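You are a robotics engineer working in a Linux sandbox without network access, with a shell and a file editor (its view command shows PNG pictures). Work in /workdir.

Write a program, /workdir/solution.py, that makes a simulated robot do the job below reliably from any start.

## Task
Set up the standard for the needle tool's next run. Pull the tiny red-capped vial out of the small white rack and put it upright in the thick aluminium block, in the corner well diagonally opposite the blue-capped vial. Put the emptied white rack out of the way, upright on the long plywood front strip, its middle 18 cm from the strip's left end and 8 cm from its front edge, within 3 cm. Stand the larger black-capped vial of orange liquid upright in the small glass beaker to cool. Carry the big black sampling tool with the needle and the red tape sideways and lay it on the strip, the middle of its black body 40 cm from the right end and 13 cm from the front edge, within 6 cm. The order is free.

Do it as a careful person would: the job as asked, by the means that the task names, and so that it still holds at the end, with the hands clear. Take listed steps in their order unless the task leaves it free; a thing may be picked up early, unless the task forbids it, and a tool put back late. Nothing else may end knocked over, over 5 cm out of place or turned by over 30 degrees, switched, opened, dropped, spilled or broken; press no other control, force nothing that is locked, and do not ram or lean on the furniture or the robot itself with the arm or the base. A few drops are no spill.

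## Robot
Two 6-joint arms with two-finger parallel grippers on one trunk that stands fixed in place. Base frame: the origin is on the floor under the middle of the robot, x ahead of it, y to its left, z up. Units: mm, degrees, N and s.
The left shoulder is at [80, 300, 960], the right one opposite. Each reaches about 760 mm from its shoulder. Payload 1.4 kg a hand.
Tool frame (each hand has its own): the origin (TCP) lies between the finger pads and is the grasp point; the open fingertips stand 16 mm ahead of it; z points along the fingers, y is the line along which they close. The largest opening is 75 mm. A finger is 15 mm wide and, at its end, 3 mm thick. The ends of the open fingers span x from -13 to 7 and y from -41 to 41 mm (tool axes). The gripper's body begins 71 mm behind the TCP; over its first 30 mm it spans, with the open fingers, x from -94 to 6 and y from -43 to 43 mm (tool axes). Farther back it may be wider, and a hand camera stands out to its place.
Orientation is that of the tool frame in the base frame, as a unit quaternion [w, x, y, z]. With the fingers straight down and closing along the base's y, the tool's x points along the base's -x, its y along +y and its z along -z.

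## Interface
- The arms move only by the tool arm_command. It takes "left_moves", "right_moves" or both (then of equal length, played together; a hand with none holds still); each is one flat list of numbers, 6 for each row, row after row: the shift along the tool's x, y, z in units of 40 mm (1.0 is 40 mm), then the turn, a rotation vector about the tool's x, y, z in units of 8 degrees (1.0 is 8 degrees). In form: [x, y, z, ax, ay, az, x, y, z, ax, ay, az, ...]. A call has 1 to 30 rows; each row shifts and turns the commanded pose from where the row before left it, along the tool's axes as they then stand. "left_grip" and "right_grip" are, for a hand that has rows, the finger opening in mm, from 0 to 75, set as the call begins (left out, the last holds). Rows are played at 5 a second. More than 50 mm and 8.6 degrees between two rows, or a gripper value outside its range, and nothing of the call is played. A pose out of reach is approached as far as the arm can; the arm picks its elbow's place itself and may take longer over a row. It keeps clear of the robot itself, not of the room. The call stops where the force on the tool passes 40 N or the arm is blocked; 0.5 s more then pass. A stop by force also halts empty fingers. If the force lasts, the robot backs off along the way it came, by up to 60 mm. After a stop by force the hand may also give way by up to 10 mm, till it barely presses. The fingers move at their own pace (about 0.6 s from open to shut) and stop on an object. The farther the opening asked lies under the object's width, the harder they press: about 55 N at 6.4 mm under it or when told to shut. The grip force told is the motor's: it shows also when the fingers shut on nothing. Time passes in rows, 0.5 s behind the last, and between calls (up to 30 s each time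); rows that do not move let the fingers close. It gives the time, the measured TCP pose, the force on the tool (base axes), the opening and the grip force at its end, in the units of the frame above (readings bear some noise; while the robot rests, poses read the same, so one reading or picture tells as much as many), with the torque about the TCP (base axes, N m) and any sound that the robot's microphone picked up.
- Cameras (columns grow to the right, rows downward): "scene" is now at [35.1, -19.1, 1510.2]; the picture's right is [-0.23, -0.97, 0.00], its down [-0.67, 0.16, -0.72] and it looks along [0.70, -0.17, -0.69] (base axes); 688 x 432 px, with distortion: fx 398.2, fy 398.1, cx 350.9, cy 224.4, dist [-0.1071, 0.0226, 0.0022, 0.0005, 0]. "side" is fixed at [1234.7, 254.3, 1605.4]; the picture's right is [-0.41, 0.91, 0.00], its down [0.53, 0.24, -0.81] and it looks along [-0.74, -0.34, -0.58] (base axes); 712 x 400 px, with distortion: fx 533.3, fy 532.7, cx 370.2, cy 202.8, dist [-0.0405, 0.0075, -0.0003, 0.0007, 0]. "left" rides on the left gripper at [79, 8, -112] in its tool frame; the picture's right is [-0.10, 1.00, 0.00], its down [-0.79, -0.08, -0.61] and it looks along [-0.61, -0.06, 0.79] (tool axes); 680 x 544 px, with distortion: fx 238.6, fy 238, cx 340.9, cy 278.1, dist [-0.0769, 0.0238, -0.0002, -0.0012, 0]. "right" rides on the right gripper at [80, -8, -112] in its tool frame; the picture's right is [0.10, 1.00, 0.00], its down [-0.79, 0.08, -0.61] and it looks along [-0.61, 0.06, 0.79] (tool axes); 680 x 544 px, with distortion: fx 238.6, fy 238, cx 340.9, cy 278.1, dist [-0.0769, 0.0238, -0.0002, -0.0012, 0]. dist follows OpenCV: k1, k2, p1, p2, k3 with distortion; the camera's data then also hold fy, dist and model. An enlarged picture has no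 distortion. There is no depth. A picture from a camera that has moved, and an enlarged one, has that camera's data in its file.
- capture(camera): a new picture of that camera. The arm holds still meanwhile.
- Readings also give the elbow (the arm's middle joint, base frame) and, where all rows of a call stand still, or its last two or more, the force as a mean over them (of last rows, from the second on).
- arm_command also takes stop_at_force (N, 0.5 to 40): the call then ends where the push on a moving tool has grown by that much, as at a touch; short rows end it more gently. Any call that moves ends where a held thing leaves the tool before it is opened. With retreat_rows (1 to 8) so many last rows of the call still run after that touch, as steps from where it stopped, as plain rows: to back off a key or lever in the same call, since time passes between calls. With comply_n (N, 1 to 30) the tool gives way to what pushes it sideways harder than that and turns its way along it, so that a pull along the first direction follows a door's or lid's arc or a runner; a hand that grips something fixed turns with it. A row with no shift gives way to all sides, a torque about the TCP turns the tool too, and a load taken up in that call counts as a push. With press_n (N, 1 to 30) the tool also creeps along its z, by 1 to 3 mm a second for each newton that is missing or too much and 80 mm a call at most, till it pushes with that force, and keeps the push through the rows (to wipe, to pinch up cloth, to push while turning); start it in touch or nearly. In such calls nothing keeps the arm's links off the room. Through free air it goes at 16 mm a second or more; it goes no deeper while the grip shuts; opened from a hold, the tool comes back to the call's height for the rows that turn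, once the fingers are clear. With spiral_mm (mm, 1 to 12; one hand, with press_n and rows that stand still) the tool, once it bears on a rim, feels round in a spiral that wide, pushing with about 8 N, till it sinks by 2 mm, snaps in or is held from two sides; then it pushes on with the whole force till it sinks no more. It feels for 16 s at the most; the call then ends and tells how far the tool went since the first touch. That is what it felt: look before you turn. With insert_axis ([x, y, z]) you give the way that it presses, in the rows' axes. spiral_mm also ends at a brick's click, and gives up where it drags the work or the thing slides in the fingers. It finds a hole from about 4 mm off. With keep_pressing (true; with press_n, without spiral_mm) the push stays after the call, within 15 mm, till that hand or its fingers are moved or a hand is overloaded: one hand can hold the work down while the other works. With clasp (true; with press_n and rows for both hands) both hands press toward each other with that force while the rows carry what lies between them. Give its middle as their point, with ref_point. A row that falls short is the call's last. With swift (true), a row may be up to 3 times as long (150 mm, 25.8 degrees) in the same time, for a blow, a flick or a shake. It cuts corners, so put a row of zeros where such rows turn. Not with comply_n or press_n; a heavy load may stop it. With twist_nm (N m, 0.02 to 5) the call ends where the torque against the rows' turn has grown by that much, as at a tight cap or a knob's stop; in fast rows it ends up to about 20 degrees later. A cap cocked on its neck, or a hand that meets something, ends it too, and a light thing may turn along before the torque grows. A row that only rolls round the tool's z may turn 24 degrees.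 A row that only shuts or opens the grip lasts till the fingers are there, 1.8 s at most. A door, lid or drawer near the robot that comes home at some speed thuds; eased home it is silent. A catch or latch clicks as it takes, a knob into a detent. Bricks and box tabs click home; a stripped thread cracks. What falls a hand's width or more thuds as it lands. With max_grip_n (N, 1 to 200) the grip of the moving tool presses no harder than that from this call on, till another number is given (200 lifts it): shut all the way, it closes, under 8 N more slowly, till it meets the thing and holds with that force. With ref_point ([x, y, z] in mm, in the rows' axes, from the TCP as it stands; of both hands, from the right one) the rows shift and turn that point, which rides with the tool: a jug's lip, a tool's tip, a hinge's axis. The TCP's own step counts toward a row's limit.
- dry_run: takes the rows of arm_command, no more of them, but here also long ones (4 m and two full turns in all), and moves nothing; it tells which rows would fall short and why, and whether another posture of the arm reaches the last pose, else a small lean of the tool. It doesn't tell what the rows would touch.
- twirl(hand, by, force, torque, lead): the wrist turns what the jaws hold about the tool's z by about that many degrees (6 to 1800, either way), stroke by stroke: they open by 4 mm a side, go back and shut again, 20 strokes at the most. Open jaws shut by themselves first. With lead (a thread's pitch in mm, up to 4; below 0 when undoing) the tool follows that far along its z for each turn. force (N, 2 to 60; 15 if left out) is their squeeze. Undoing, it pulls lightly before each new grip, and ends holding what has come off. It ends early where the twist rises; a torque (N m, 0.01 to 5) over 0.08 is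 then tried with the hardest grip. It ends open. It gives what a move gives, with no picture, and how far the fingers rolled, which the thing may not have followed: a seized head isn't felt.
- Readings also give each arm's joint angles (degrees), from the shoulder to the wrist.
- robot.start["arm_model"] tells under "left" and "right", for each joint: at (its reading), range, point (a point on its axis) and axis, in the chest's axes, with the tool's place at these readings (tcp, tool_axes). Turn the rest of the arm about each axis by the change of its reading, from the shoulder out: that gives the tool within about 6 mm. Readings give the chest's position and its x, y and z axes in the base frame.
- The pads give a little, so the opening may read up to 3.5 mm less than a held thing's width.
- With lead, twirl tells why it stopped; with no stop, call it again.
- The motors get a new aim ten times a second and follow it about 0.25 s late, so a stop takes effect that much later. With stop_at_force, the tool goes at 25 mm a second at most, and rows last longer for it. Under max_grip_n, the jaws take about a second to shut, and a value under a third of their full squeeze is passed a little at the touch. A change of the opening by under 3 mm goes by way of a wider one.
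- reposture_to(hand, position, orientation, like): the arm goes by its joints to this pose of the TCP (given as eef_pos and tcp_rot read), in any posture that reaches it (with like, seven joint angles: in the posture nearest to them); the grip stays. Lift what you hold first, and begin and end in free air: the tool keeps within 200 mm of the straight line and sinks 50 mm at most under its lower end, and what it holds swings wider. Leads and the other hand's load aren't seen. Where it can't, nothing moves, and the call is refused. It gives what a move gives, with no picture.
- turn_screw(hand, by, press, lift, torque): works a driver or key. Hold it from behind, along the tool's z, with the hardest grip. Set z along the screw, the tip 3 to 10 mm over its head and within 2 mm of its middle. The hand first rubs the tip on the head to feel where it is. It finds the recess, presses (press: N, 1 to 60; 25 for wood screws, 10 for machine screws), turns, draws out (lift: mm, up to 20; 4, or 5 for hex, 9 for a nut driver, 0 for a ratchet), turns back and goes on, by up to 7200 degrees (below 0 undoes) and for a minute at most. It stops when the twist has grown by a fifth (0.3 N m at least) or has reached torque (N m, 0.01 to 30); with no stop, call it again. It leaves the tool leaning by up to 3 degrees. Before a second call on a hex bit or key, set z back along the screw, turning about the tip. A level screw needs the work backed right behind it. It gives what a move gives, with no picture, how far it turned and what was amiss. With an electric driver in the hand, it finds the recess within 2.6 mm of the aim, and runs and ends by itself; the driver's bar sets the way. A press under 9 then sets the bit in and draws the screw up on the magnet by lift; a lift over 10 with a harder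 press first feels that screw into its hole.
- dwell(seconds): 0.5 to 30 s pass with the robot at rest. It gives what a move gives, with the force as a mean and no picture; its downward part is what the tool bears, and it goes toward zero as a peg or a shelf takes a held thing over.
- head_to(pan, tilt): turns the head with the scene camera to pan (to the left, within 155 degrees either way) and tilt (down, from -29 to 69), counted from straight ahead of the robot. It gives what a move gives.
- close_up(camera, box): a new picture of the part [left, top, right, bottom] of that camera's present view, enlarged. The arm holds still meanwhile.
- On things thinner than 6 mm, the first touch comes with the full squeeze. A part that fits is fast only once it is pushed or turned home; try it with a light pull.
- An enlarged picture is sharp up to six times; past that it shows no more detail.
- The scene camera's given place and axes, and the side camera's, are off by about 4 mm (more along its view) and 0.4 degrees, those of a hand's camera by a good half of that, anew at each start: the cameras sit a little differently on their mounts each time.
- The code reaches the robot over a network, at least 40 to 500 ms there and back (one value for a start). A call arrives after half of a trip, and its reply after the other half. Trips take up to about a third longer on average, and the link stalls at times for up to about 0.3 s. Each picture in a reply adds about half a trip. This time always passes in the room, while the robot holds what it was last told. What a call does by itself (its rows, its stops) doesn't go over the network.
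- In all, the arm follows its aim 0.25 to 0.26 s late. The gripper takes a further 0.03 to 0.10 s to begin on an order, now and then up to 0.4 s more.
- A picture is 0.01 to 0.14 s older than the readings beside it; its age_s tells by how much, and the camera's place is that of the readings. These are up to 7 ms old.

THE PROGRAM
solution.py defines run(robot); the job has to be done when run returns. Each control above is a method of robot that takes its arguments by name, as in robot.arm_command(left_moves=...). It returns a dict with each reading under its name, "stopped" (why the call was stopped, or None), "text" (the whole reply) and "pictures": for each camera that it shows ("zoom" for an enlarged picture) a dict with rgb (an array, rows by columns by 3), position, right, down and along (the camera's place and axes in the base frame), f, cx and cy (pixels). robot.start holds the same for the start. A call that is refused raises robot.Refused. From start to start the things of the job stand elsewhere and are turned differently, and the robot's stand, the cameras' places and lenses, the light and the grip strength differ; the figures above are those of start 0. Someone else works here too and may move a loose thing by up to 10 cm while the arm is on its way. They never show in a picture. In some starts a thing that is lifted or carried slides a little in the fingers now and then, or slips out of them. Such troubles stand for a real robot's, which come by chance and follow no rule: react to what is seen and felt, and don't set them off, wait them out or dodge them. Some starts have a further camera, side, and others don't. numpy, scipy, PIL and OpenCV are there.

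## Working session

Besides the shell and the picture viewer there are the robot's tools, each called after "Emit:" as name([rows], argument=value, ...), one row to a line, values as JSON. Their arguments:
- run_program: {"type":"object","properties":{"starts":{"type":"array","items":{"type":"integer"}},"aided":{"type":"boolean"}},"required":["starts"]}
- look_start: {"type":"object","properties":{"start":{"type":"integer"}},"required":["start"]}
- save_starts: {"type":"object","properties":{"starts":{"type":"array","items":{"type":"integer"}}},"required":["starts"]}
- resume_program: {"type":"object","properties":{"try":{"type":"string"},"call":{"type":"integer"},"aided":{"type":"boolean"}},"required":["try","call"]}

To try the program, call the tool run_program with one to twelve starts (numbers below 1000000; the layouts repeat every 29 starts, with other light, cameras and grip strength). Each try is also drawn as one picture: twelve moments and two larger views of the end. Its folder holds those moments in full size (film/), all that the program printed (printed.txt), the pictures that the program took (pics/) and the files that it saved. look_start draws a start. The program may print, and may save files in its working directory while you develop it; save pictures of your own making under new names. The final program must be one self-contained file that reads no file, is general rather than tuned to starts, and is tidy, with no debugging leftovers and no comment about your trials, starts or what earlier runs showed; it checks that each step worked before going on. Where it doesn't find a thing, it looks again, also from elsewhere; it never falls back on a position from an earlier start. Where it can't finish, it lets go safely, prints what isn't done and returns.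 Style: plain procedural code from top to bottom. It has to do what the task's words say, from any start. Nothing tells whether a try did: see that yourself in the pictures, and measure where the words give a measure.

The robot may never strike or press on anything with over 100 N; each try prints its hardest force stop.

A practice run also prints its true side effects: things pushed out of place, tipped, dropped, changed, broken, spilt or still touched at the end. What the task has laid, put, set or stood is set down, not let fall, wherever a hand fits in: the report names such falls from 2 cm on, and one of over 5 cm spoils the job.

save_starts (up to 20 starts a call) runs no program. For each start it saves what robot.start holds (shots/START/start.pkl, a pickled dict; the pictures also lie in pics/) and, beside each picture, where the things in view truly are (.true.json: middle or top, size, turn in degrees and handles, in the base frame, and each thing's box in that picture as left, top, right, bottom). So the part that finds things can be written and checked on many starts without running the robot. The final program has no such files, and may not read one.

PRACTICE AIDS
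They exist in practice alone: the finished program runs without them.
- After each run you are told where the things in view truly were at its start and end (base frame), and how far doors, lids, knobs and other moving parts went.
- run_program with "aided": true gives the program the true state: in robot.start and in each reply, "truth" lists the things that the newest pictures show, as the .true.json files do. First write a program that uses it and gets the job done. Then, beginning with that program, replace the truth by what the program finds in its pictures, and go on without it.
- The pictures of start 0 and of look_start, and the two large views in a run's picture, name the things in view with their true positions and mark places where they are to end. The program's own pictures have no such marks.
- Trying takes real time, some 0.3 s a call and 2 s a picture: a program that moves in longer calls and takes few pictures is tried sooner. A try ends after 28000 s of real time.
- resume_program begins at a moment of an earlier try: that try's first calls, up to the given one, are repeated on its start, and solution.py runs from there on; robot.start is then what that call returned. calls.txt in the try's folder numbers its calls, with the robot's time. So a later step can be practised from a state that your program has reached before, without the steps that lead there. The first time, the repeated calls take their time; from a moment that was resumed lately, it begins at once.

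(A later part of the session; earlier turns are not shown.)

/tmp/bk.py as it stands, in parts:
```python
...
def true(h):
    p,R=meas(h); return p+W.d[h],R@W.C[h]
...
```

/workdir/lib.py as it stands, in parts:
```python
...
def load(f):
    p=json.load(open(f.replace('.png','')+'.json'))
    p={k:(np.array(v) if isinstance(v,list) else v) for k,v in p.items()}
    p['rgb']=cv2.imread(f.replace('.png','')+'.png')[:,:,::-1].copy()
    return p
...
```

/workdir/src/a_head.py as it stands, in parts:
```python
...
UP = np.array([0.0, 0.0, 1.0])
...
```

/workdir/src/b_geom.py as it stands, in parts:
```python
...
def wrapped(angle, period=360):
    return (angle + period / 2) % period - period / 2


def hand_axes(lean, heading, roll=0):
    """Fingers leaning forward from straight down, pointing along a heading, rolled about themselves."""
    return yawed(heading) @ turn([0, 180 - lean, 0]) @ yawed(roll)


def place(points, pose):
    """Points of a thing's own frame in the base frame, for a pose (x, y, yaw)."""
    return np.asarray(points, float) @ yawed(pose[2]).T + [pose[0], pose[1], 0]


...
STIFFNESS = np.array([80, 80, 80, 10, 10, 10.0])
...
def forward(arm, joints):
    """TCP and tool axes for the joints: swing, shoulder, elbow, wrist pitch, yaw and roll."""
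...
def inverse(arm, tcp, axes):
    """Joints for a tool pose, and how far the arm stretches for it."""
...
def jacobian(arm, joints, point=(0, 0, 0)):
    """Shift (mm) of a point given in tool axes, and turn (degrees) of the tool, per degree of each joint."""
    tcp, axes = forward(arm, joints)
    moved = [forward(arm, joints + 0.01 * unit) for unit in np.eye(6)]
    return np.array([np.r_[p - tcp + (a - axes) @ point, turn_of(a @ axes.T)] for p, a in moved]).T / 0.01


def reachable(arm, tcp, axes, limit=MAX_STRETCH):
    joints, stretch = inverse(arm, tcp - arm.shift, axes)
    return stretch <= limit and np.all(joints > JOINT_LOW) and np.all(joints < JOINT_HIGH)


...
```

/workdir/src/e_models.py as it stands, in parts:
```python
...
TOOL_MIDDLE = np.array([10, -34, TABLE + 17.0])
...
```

View /tmp/m.png

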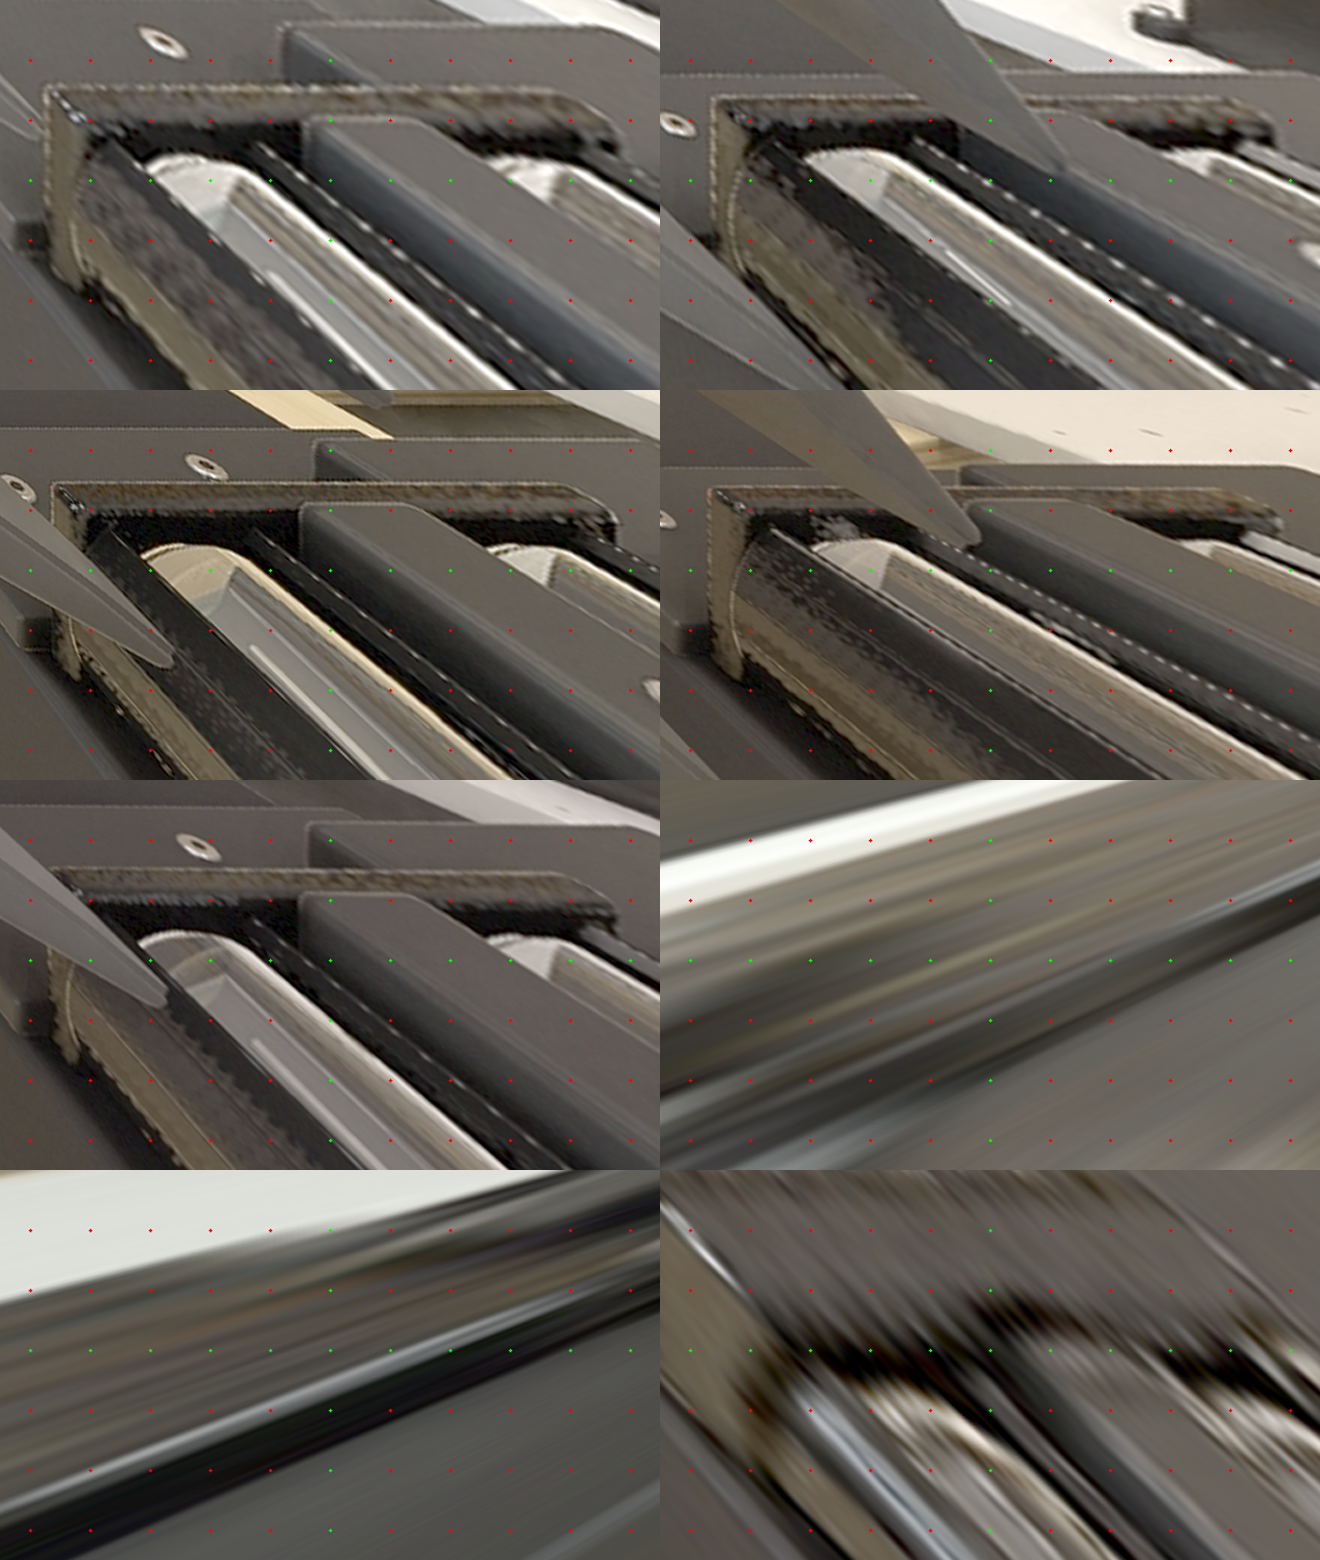

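```bash
cd /workdir; cat > t13.py <<'E'
exec(open('off.py').read())
import json
R=SimpleNamespace(name='right',side=-1,root=np.array([60,-300,960.]),shift=np.zeros(3),skew=np.zeros(6))
def sag(arm, joints, weight, centre):
    return np.degrees(np.degrees(weight * jacobian(arm, joints, centre)[2]) / 1000 / STIFFNESS)
for k in range(29):
    T={t['name']:t for t in json.load(open('shots/%d/pics/000_scene.true.json'%k))['things']}
    t=T['needle sampling tool']; pose=np.r_[place([10.2,56.6,0],[*t['centre'][:2],t['yaw']])[:2],t['yaw']]; far=abs(t['yaw'])<90
    w=np.array(T['front right well of the vial block']['top']); front=w[0]-133; goal=np.array([front+130,w[1]-425])
    def hold(pose,l):
        A=hand_axes(l,wrapped(pose[2],180)); u=39+17.5*np.tan(np.radians(l))+3/np.cos(np.radians(l)) if far else 60
        return place([u,-63,956],pose)-A@[6,0,16],A,u
    s='%2d %s r%.0f y%+3.0f mid %s goal %s'%(k,'far ' if far else 'near',np.hypot(pose[0]-60,pose[1]+300),wrapped(pose[2],180),place(TOOL_MIDDLE,pose)[:2].round(),goal)
    for pull in range(0,120,5):
        P=pose-[pull,0,0]; ok=[l for l in range(45 if far else 25,61) if reachable(R,hold(P,l)[0]+15*UP,hold(P,l)[1],503)]
        if ok: break
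    p,A,u=hold(P,ok[0]); q,st=inverse(R,p+15*UP,A); com=(place([12,-30,936],P)-p)@A; sg=sag(R,q,10,com); e=forward(R,q+sg)[0]-forward(R,q)[0]
    print(s,'pull',pull,'lean',ok[0],'u%.0f'%u,'stretch %.0f'%st,'err %.0f'%np.linalg.norm(e),sg)
E
python t13.py | sort -k2,2 -k3,3
```

```text
 5 far  r501 y -2 mid [ 549. -192.] goal [ 520. -330.] pull 0 lean 45 u61 stretch 444 err 70 [ 0.  -3.5 -2.5 -5.9  0.9  1.3]
 6 far  r542 y +3 mid [ 604. -228.] goal [ 620. -380.] pull 0 lean 45 u61 stretch 488 err 75 [-0.  -3.8 -2.5 -5.6  1.3  1.3]
 8 far  r545 y-13 mid [ 599. -243.] goal [ 570. -330.] pull 0 lean 45 u61 stretch 479 err 74 [-0.  -3.8 -2.5 -5.9  0.7  1.3]
28 far  r559 y +0 mid [ 587. -121.] goal [ 570. -330.] pull 0 lean 45 u61 stretch 492 err 76 [ 0.  -3.9 -2.5 -5.9  0.8  1.3]
17 far  r561 y -1 mid [ 605. -167.] goal [ 620. -330.] pull 0 lean 45 u61 stretch 496 err 76 [-0.  -3.9 -2.5 -5.9  0.9  1.3]
10 far  r593 y-15 mid [ 640. -211.] goal [ 620. -330.] pull 0 lean 50 u65 stretch 501 err 85 [-0.  -4.1 -2.6 -6.8  0.3  1.4]
12 far  r597 y-11 mid [ 655. -255.] goal [ 620. -380.] pull 0 lean 52 u66 stretch 503 err 89 [-0.  -4.2 -2.7 -7.   0.6  1.5]
13 far  r602 y -4 mid [ 668. -286.] goal [ 620. -380.] pull 0 lean 56 u70 stretch 501 err 95 [ 0.  -4.2 -2.7 -7.3  1.   1.6]
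 3 far  r610 y -2 mid [ 661. -189.] goal [ 620. -330.] pull 0 lean 56 u70 stretch 503 err 96 [-0.  -4.3 -2.7 -7.5  0.7  1.6]
 1 far  r612 y-13 mid [ 633. -115.] goal [ 620. -280.] pull 0 lean 55 u69 stretch 501 err 90 [ 0.  -4.2 -2.7 -7.4 -0.2  1.5]
19 far  r613 y +8 mid [641. -97.] goal [ 620. -280.] pull 0 lean 58 u73 stretch 500 err 98 [ 0.  -4.3 -2.8 -7.7  0.7  1.6]
 0 far  r621 y +8 mid [ 676. -177.] goal [ 620. -380.] pull 10 lean 59 u74 stretch 503 err 99 [-0.  -4.3 -2.7 -7.6  0.9  1.6]
 9 far  r626 y -4 mid [ 659. -130.] goal [ 570. -330.] pull 0 lean 60 u75 stretch 501 err 101 [ 0.  -4.3 -2.8 -8.   0.2  1.6]
22 far  r631 y+10 mid [ 674. -131.] goal [ 620. -280.] pull 15 lean 60 u75 stretch 503 err 101 [-0.  -4.3 -2.8 -7.8  0.8  1.6]
15 far  r649 y+19 mid [ 719. -209.] goal [ 670. -380.] pull 55 lean 60 u75 stretch 502 err 95 [ 0.  -4.2 -2.7 -7.   1.5  1.6]
 4 far  r661 y-11 mid [ 698. -151.] goal [ 620. -330.] pull 35 lean 60 u75 stretch 501 err 99 [ 0.  -4.3 -2.8 -8.   0.   1.6]
14 far  r666 y-11 mid [ 707. -164.] goal [ 670. -330.] pull 40 lean 60 u75 stretch 501 err 100 [-0.  -4.3 -2.8 -8.   0.1  1.6]
21 near r475 y-10 mid [ 529. -228.] goal [ 570. -330.] pull 0 lean 25 u60 stretch 449 err 52 [ 0.  -3.2 -2.4 -4.9 -3.4 -0.8]
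16 near r492 y +0 mid [ 540. -223.] goal [ 570. -330.] pull 0 lean 25 u60 stretch 448 err 56 [-0.  -3.3 -2.5 -5.7 -2.7 -0.8]
27 near r493 y -2 mid [ 536. -177.] goal [ 570. -330.] pull 0 lean 25 u60 stretch 460 err 55 [-0.  -3.3 -2.4 -5.1 -3.3 -0.8]
24 near r509 y +4 mid [ 548. -176.] goal [ 570. -330.] pull 0 lean 25 u60 stretch 464 err 57 [-0.  -3.4 -2.5 -5.6 -2.8 -0.8]
20 near r511 y-12 mid [ 569. -253.] goal [ 570. -380.] pull 0 lean 25 u60 stretch 476 err 56 [ 0.  -3.5 -2.4 -5.1 -3.3 -0.8]
11 near r512 y-18 mid [ 573. -253.] goal [ 570. -330.] pull 0 lean 25 u60 stretch 487 err 54 [ 0.  -3.5 -2.3 -4.5 -3.7 -0.8]
18 near r531 y +1 mid [ 564. -138.] goal [ 620. -280.] pull 0 lean 25 u60 stretch 491 err 57 [ 0.  -3.6 -2.4 -5.1 -3.3 -0.8]
23 near r544 y -3 mid [ 589. -176.] goal [ 620. -330.] pull 0 lean 25 u60 stretch 502 err 58 [ 0.  -3.7 -2.4 -5.2 -3.2 -0.8]
25 near r556 y-19 mid [ 612. -186.] goal [ 620. -280.] pull 0 lean 35 u60 stretch 502 err 67 [-0.  -3.8 -2.4 -5.6 -4.9 -1.1]
 2 near r562 y+10 mid [ 606. -250.] goal [ 620. -330.] pull 0 lean 25 u60 stretch 491 err 64 [ 0.  -3.8 -2.6 -6.4 -1.6 -0.8]
26 near r579 y+20 mid [ 618. -251.] goal [ 620. -330.] pull 0 lean 25 u60 stretch 499 err 65 [ 0.  -3.9 -2.6 -6.6 -0.7 -0.8]
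 7 near r617 y +8 mid [ 662. -239.] goal [ 620. -380.] pull 0 lean 34 u60 stretch 501 err 84 [ 0.  -4.2 -2.8 -8.6 -1.6 -1.1]
```

```bash
cd /workdir; ls; ls src runs; wc -l src/*.py; cat build.sh
```

```text
__pycache__
build.sh
e4.py
e5.py
e6.py
e7.py
e8.py
lib.py
mont.py
off.py
old
pics
runs
shots
solution.py
src
start0
t1.py
t10.py
t11.py
t12.py
t13.py
t2.py
t3.py
t4.py
t5.py
t6.py
t7.py
t8.py
t9.py
tabl.py
vm.py
runs:
003_start0
004_start0
005_start11
005_start5
006_start11
006_start5
007_start16
007_start6
009_start0
010_start11
010_start15
010_start16
010_start22
010_start28
011_start0
012_start0
013_start0
014_start16
015_start16
016_start0

src:
a_head.py
b_geom.py
c_move.py
d_cam.py
e_models.py
f_match.py
g_find.py
h_plan.py
m_hold.py
n_steps.py
o_tool.py
y_debug.py
   15 src/a_head.py
  117 src/b_geom.py
   92 src/c_move.py
  139 src/d_cam.py
   95 src/e_models.py
  140 src/f_match.py
  104 src/g_find.py
  121 src/h_plan.py
   79 src/m_hold.py
  133 src/n_steps.py
   33 src/o_tool.py
   50 src/y_debug.py
 1118 total
#!/bin/bash
# build.sh [experiment file]
cd /workdir; cat src/[a-x]_*.py src/y_debug.py ${1:-src/z_run.py} > solution.py; python -m py_compile solution.py && wc -l solution.py
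```

```bash
cd /workdir; cat src/a_head.py src/b_geom.py src/c_move.py src/d_cam.py
```

```text
from types import SimpleNamespace

import cv2
import numpy as np
from scipy.optimize import least_squares
from scipy.spatial.transform import Rotation

TABLE = 907.0
UP = np.array([0.0, 0.0, 1.0])
state = SimpleNamespace(robot=None, reading=None, arms={}, things={}, strip=None)


class Trouble(Exception):
    """A step did not work out."""


# ---------------------------------------------------------------- geometry

def turn(vector):
    return Rotation.from_rotvec(np.radians(vector)).as_matrix()


def turn_of(matrix):
    return np.degrees(Rotation.from_matrix(matrix).as_rotvec())


def yawed(angle):
    return turn([0, 0, angle])


def wrapped(angle, period=360):
    return (angle + period / 2) % period - period / 2


def hand_axes(lean, heading, roll=0):
    """Fingers leaning forward from straight down, pointing along a heading, rolled about themselves."""
    return yawed(heading) @ turn([0, 180 - lean, 0]) @ yawed(roll)


def place(points, pose):
    """Points of a thing's own frame in the base frame, for a pose (x, y, yaw)."""
    return np.asarray(points, float) @ yawed(pose[2]).T + [pose[0], pose[1], 0]


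# ---------------------------------------------------------------- arm model

UPPER_ARM, FOREARM, WRIST_LINK, ELBOW_STRAIGHT = 264.0, 252.2, 74.1, 13.75
WRIST_TO_TCP = np.array([43.9, 0.0, 166.2])
JOINT_LOW = np.array([-100, -80, 22, -84, -84, -115])
JOINT_HIGH = np.array([100, 110, 165, 84, 84, 115])
STIFFNESS = np.array([80, 80, 80, 10, 10, 10.0])
SKEW_SPREAD = np.array([0.6, 0.9, 0.9, 1.2, 1.5, 1.5])
MAX_STRETCH = 508.0


def forward(arm, joints):
    """TCP and tool axes for the joints: swing, shoulder, elbow, wrist pitch, yaw and roll."""
    swing, shoulder, elbow, pitch, yaw, roll = np.radians(joints)
    out = np.array([np.cos(swing), np.sin(swing), 0])
    side = np.array([-np.sin(swing), np.cos(swing), 0])
    upper, fore, last = (np.sin(a) * out + np.cos(a) * UP for a in (
        shoulder, shoulder + elbow - np.radians(ELBOW_STRAIGHT), shoulder + elbow + pitch))
    z = np.cos(yaw) * last + np.sin(yaw) * side
    x = np.cross(side, last)
    x = np.cos(roll) * x + np.sin(roll) * np.cross(z, x)
    axes = np.c_[x, np.cross(z, x), z]
    wrist = arm.root + 20 * out + UPPER_ARM * upper + FOREARM * fore + WRIST_LINK * last
    return wrist + axes @ WRIST_TO_TCP, axes


def inverse(arm, tcp, axes):
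    """Joints for a tool pose, and how far the arm stretches for it."""
    wrist = tcp - axes @ WRIST_TO_TCP - arm.root
    swing = np.arctan2(wrist[1], wrist[0])
    out = np.array([np.cos(swing), np.sin(swing), 0])
    side = np.array([-np.sin(swing), np.cos(swing), 0])
    x, z = axes[:, 0], axes[:, 2]
    last = np.arctan2(z @ out, z[2]) % (2 * np.pi)
    ahead = wrist @ out - 20 - WRIST_LINK * np.sin(last)
    above = wrist[2] - WRIST_LINK * np.cos(last)
    stretch = np.hypot(ahead, above)
    bend = np.arccos(np.clip((stretch ** 2 - UPPER_ARM ** 2 - FOREARM ** 2) / (2 * UPPER_ARM * FOREARM), -1, 1))
    shoulder = np.arctan2(ahead, above) - np.arctan2(FOREARM * np.sin(bend), UPPER_ARM + FOREARM * np.cos(bend))
    elbow = bend + np.radians(ELBOW_STRAIGHT)
    unrolled = np.cos(last) * out - np.sin(last) * UP
    roll = np.arctan2(np.cross(unrolled, x) @ z, unrolled @ x)
    return np.degrees([swing, shoulder, elbow, last - shoulder - elbow, np.arcsin(z @ side), roll]), stretch


def jacobian(arm, joints, point=(0, 0, 0)):
    """Shift (mm) of a point given in tool axes, and turn (degrees) of the tool, per degree of each joint."""
    tcp, axes = forward(arm, joints)
    moved = [forward(arm, joints + 0.01 * unit) for unit in np.eye(6)]
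    return np.array([np.r_[p - tcp + (a - axes) @ point, turn_of(a @ axes.T)] for p, a in moved]).T / 0.01


def reachable(arm, tcp, axes, limit=MAX_STRETCH):
    joints, stretch = inverse(arm, tcp - arm.shift, axes)
    return stretch <= limit and np.all(joints > JOINT_LOW) and np.all(joints < JOINT_HIGH)


def read_pose(arm):
    w, x, y, z = state.reading[arm.name + '_tcp_rot']
    return np.array(state.reading[arm.name + '_eef_pos']), Rotation.from_quat([x, y, z, w]).as_matrix()


def read_joints(arm):
    return inverse(arm, *read_pose(arm))[0]


def true_pose(arm):
    """The read pose, corrected by what the hand camera has shown of the joints' skew and the hand's place."""
    tcp, axes = forward(arm, read_joints(arm) + arm.skew)
    return tcp + arm.shift, axes


def joints_for(arm, tcp, axes):
    if not reachable(arm, tcp, axes, MAX_STRETCH + 5):
        raise Trouble('a pose is out of reach')
    return inverse(arm, tcp - arm.shift, axes)[0] - arm.skew


def opening(arm):
    return state.reading[arm.name + '_opening']


def new_arm(name, side):
    arm = SimpleNamespace(name=name, side=side, root=np.array(state.reading['chest position']) + [60, 300 * side, 0],
                          skew=np.zeros(6), shift=np.zeros(3), trim=np.zeros(6), mount=np.zeros(3), load=np.zeros((0, 4)))
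    arm.command = read_pose(arm)
    return arm


# ---------------------------------------------------------------- moving

def commanded_joints(arm):
    return inverse(arm, *arm.command)[0]


def play(arm, path, grip=None, **options):
    """Command one row for each set of joints. Tells whether the rows ran without a stop."""
    if grip is not None:
        options[arm.name + '_grip'] = float(grip)
    for first in range(0, len(path), 30):
        rows = []
        for joints in path[first:first + 30]:
            (tcp, axes), (last_tcp, last_axes) = forward(arm, joints), arm.command
            rows += [*(last_axes.T @ (tcp - last_tcp) / 40), *(turn_of(last_axes.T @ axes) / 8)]
            arm.command = tcp, axes
        state.reading = state.robot.arm_command(**{arm.name + '_moves': [float(v) for v in rows]}, **options)
        log('play', arm.name, path[-1], read_joints(arm), state.reading)  #DEBUG
        if state.reading['stopped']:
            say('STOP', arm.name, state.reading['stopped'][:110])  #DEBUG
            arm.command = read_pose(arm)
            arm.trim = np.zeros(6)
            return False
    return True


def run_through(arm, waypoints, pace, grip=None, **options):
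    """Move through joint waypoints at an even pace (mm a row)."""
    points = np.array([commanded_joints(arm), *waypoints])
    poses = [forward(arm, joints) for joints in points]
    lengths = [max(np.linalg.norm(p - q), 7 * np.abs(j - k).max(), 6 * np.linalg.norm(turn_of(a.T @ b)), 1e-6)
               for (p, a), (q, b), j, k in zip(poses, poses[1:], points, points[1:])]
    along = np.r_[0, np.cumsum(lengths)]
    stations = np.linspace(0, along[-1], int(along[-1] / pace) + 2)[1:]
    return play(arm, np.array([np.interp(stations, along, column) for column in points.T]).T, grip, **options)


def line(arm, start, end):
    """Joint waypoints along a straight line between two tool poses."""
    (p, a), (q, b) = start, end
    joints_for(arm, q, b)
    shares = np.linspace(0, 1, int(np.linalg.norm(q - p) / 15) + 2)[1:]
    return [inverse(arm, p + s * (q - p) - arm.shift, a @ turn(s * turn_of(a.T @ b)))[0] - arm.skew for s in shares]


def move(arm, tcp, axes, pace=12, grip=None):
    if not run_through(arm, np.array(line(arm, true_pose(arm), (tcp, axes))) + arm.trim, pace, grip):
        raise Trouble('the arm was stopped on its way')


def swing(arm, joints, grip=None):
    if not run_through(arm, [joints + arm.trim], 32, grip):
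        raise Trouble('the arm was stopped on its way')


def set_grip(arm, width, **options):
    play(arm, [commanded_joints(arm)] * 5, width, **options)


def settle(arm, tcp, axes, tolerance=1.2, tries=6):
    """Work off the soft joints' sag and friction, until the TCP is where it should be."""
    goal = joints_for(arm, tcp, axes)
    limit = np.array([1.0, 2.0, 2.0, 3.0, 2.5, 2.5])
    for attempt in range(tries):
        joints = read_joints(arm)
        miss = tcp - true_pose(arm)[0]
        if np.linalg.norm(miss) < tolerance and np.abs(goal - joints)[3:].max() < 1.2:
            break
        step = goal - joints
        if np.abs(step[3:]).max() < 1.2 and attempt:
            lever = jacobian(arm, joints)[:3, :3]
            step = np.r_[np.linalg.solve(lever.T @ lever + 0.1 * np.eye(3), lever.T @ miss), 0, 0, 0]
        arm.trim = np.clip(commanded_joints(arm) + step - goal, -limit, limit)
        run_through(arm, [goal + arm.trim], 12)
    say('settle', attempt, tcp - true_pose(arm)[0], arm.trim, level=2)  #DEBUG


def go(arm, tcp, axes, pace=12, grip=None, tolerance=1.2, tries=6):
    move(arm, tcp, axes, pace, grip)
    settle(arm, tcp, axes, tolerance, tries)


def folded(swing_angle):
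    return np.array([swing_angle, -20, 110, 45, 0, 0.0])


def park(arm):
    """Fold the arm above the height of the bench, then swing it out of the head camera's view."""
    swing(arm, folded(read_joints(arm)[0]))
    swing(arm, folded(60 * arm.side), grip=75)


# ---------------------------------------------------------------- cameras

def as_view(picture):
    """A picture with its camera as the readings give it."""
    return SimpleNamespace(
        rgb=picture['rgb'], position=np.array(picture['position'], float),
        axes=np.array([picture['right'], picture['down'], picture['along']], float),
        focal=np.array([picture['f'], picture.get('fy', picture['f'])]),
        centre=np.array([picture['cx'], picture['cy']]), dist=np.array(picture.get('dist', np.zeros(5)), float))


def project(view, points):
    seen = (points - view.position) @ view.axes.T
    flat = seen[..., :2] / np.maximum(seen[..., 2:], 1.0)
    if view.dist.any():
        k1, k2, p1, p2 = view.dist[:4]
        square = np.minimum((flat ** 2).sum(-1, keepdims=True), 5.0)
        flat = flat * (1 + k1 * square + k2 * square ** 2 + 2 * (flat @ [p2, p1])[..., None]) + square * [p2, p1]
    return view.centre + view.focal * flat


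def lens(view, scale=1.0):
    return np.array([[view.focal[0] * scale, 0, view.centre[0] * scale],
                     [0, view.focal[1] * scale, view.centre[1] * scale], [0, 0, 1]])


def rays(view, pixels):
    flat = cv2.undistortPoints(np.asarray(pixels, float).reshape(-1, 1, 2), lens(view), view.dist).reshape(-1, 2)
    return np.c_[flat, np.ones(len(flat))] @ view.axes


def on_level(view, pixels, height):
    ways = rays(view, pixels)
    return view.position + ways * (height - view.position[2]) / ways[:, 2:]


def straight_edges(view):
    """For each straight edge in a picture, the normal of its plane through the camera, and its length in pixels."""
    height, width = view.rgb.shape[:2]
    wide = lens(view, 1.5) * [[0.87, 1, 1], [1, 0.87, 1], [1, 1, 1]]
    maps = cv2.initUndistortRectifyMap(lens(view), view.dist, None, wide, (width * 3 // 2, height * 3 // 2), cv2.CV_32FC1)
    grey = (16 * np.sqrt(view.rgb.mean(2))).astype(np.uint8)
    grey = cv2.remap(grey, *maps, cv2.INTER_CUBIC, borderMode=cv2.BORDER_REPLICATE)
    ends = cv2.createLineSegmentDetector().detect(grey)[0].reshape(-1, 2, 2).astype(float)
    length = np.linalg.norm(ends[:, 0] - ends[:, 1], axis=1) / 1.3
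    ends = np.dstack([(ends - wide[:2, 2]) / np.diag(wide)[:2], np.ones(ends.shape[:2])])
    x, y = ends.mean(1).T[:2]
    on_gripper = ((abs(x) < 0.8) & (y > 0.15) & (y < 0.9)) | ((abs(x) < 0.4) & (y > 0.8))
    pixels = project(view, view.position + 100 * ends @ view.axes)
    inside = np.all((pixels > -15) & (pixels < [width + 15, height + 15]), axis=(1, 2))
    wanted = (length > 14) & inside & ~(on_gripper & (view.camera != 'scene'))
    normals = np.cross(ends[wanted, 0], ends[wanted, 1]) @ view.axes
    return normals / np.linalg.norm(normals, axis=1, keepdims=True), length[wanted]


def room_turn(view, span):
    """The turn that sets a camera true, from the room's straight edges, which run along the base axes."""
    normals, length = straight_edges(view)

    def agreement(turns, spread):
        misfit = np.abs(turns.astype(np.float32) @ normals.T.astype(np.float32)).min(1)
        return (np.minimum(length, 60) / (1 + misfit ** 2 / (spread ** 2 + (0.1 / length) ** 2))).sum(1)

    def polished(guess):
        for spread in (0.01, 0.007, 0.005, 0.005, 0.004, 0.004, 0.003, 0.003):
            turned = normals @ guess.T
            axis = np.abs(turned).argmin(1)
            misfit = turned[np.arange(len(axis)), axis]
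            slope = np.cross(turned, np.eye(3)[axis])
            noise = np.hypot(spread, 0.12 / length)
            weight = 1 / noise ** 2 / (1 + (misfit / noise) ** 2) ** 2
            normal_matrix = slope.T @ (slope * weight[:, None]) + 100 * np.eye(3)
            guess = turn(-np.degrees(np.linalg.solve(normal_matrix, slope.T @ (weight * misfit)))) @ guess
        return guess

    steps = np.arange(-span, span + 0.1, 0.75)
    turns = turn(np.stack(np.meshgrid(steps, steps, steps), -1).reshape(-1, 3))
    finalists = np.array([polished(guess) for guess in turns[np.argsort(-agreement(turns, 0.008))[:12]]])
    best = finalists[agreement(finalists, 0.003).argmax()]
    for axis in np.eye(3):
        turns = turn((np.arange(-span, span + 0.1, 0.1) - turn_of(best) @ axis)[:, None] * axis) @ best
        best = polished(turns[agreement(turns, 0.003).argmax()])
    return best


def hand_view(arm, picture):
    """A hand camera's picture, with the camera where it truly is."""
    view = as_view(picture)
    (read_tcp, read_axes), (tcp, axes) = read_pose(arm), true_pose(arm)
    correction = axes @ read_axes.T
    view.position = tcp + correction @ (view.position - read_tcp) - axes @ arm.mount
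    view.axes = view.axes @ correction.T
    view.camera = arm.name
    return view


def take(camera):
    return seen(state.robot.capture(camera=camera))['pictures'][camera]  #DEBUG
    return state.robot.capture(camera=camera)['pictures'][camera]


def hand_look(arm):
    """Take a picture with the hand camera, and learn the joints' skew from it."""
    picture = take(arm.name)
    error = turn_of(room_turn(hand_view(arm, picture), 3 if arm.skew.any() else 9))
    wanted = turn(error) @ true_pose(arm)[1]
    joints = read_joints(arm)
    for _ in range(2):
        lever = jacobian(arm, joints + arm.skew)[3:] * SKEW_SPREAD
        arm.skew = arm.skew + SKEW_SPREAD * (np.linalg.pinv(lever) @ turn_of(wanted @ true_pose(arm)[1].T))
    say('look', arm.name, error, arm.skew, level=2)  #DEBUG
    return keep(hand_view(arm, picture))  #DEBUG
    return hand_view(arm, picture)


def head_look(target):
    """Turn the head toward a point and take a picture."""
    way = np.asarray(target, float) - [0, 0, 1500]
    state.robot.head_to(pan=float(np.degrees(np.arctan2(way[1], way[0]))),
                        tilt=float(min(65, np.degrees(np.arctan2(-way[2], np.hypot(way[0], way[1]))))))
    view = as_view(take('scene'))
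    view.camera, view.correction = 'scene', np.eye(3)
    return keep(view)  #DEBUG
    return view


def enlarge(view, points, margin=1.1):
    """An enlarged picture, from the camera that took this view, of the part that holds the points."""
    height, width = view.rgb.shape[:2]
    pixels = project(view, np.asarray(points, float))
    low, high = pixels.min(0), pixels.max(0)
    share = np.clip(margin * ((high - low) / [width, height]).max(), 1 / 6, 0.95)
    size = share * np.array([width, height])
    corner = np.clip((low + high - size) / 2, 0, [width, height] - size)
    picture = state.robot.close_up(camera=view.camera, box=[int(v) for v in (*corner, *(corner + size))])['pictures']['zoom']
    return keep(as_view(picture) if view.camera == 'scene' else hand_view(state.arms[view.camera], picture))  #DEBUG
    return as_view(picture) if view.camera == 'scene' else hand_view(state.arms[view.camera], picture)
```

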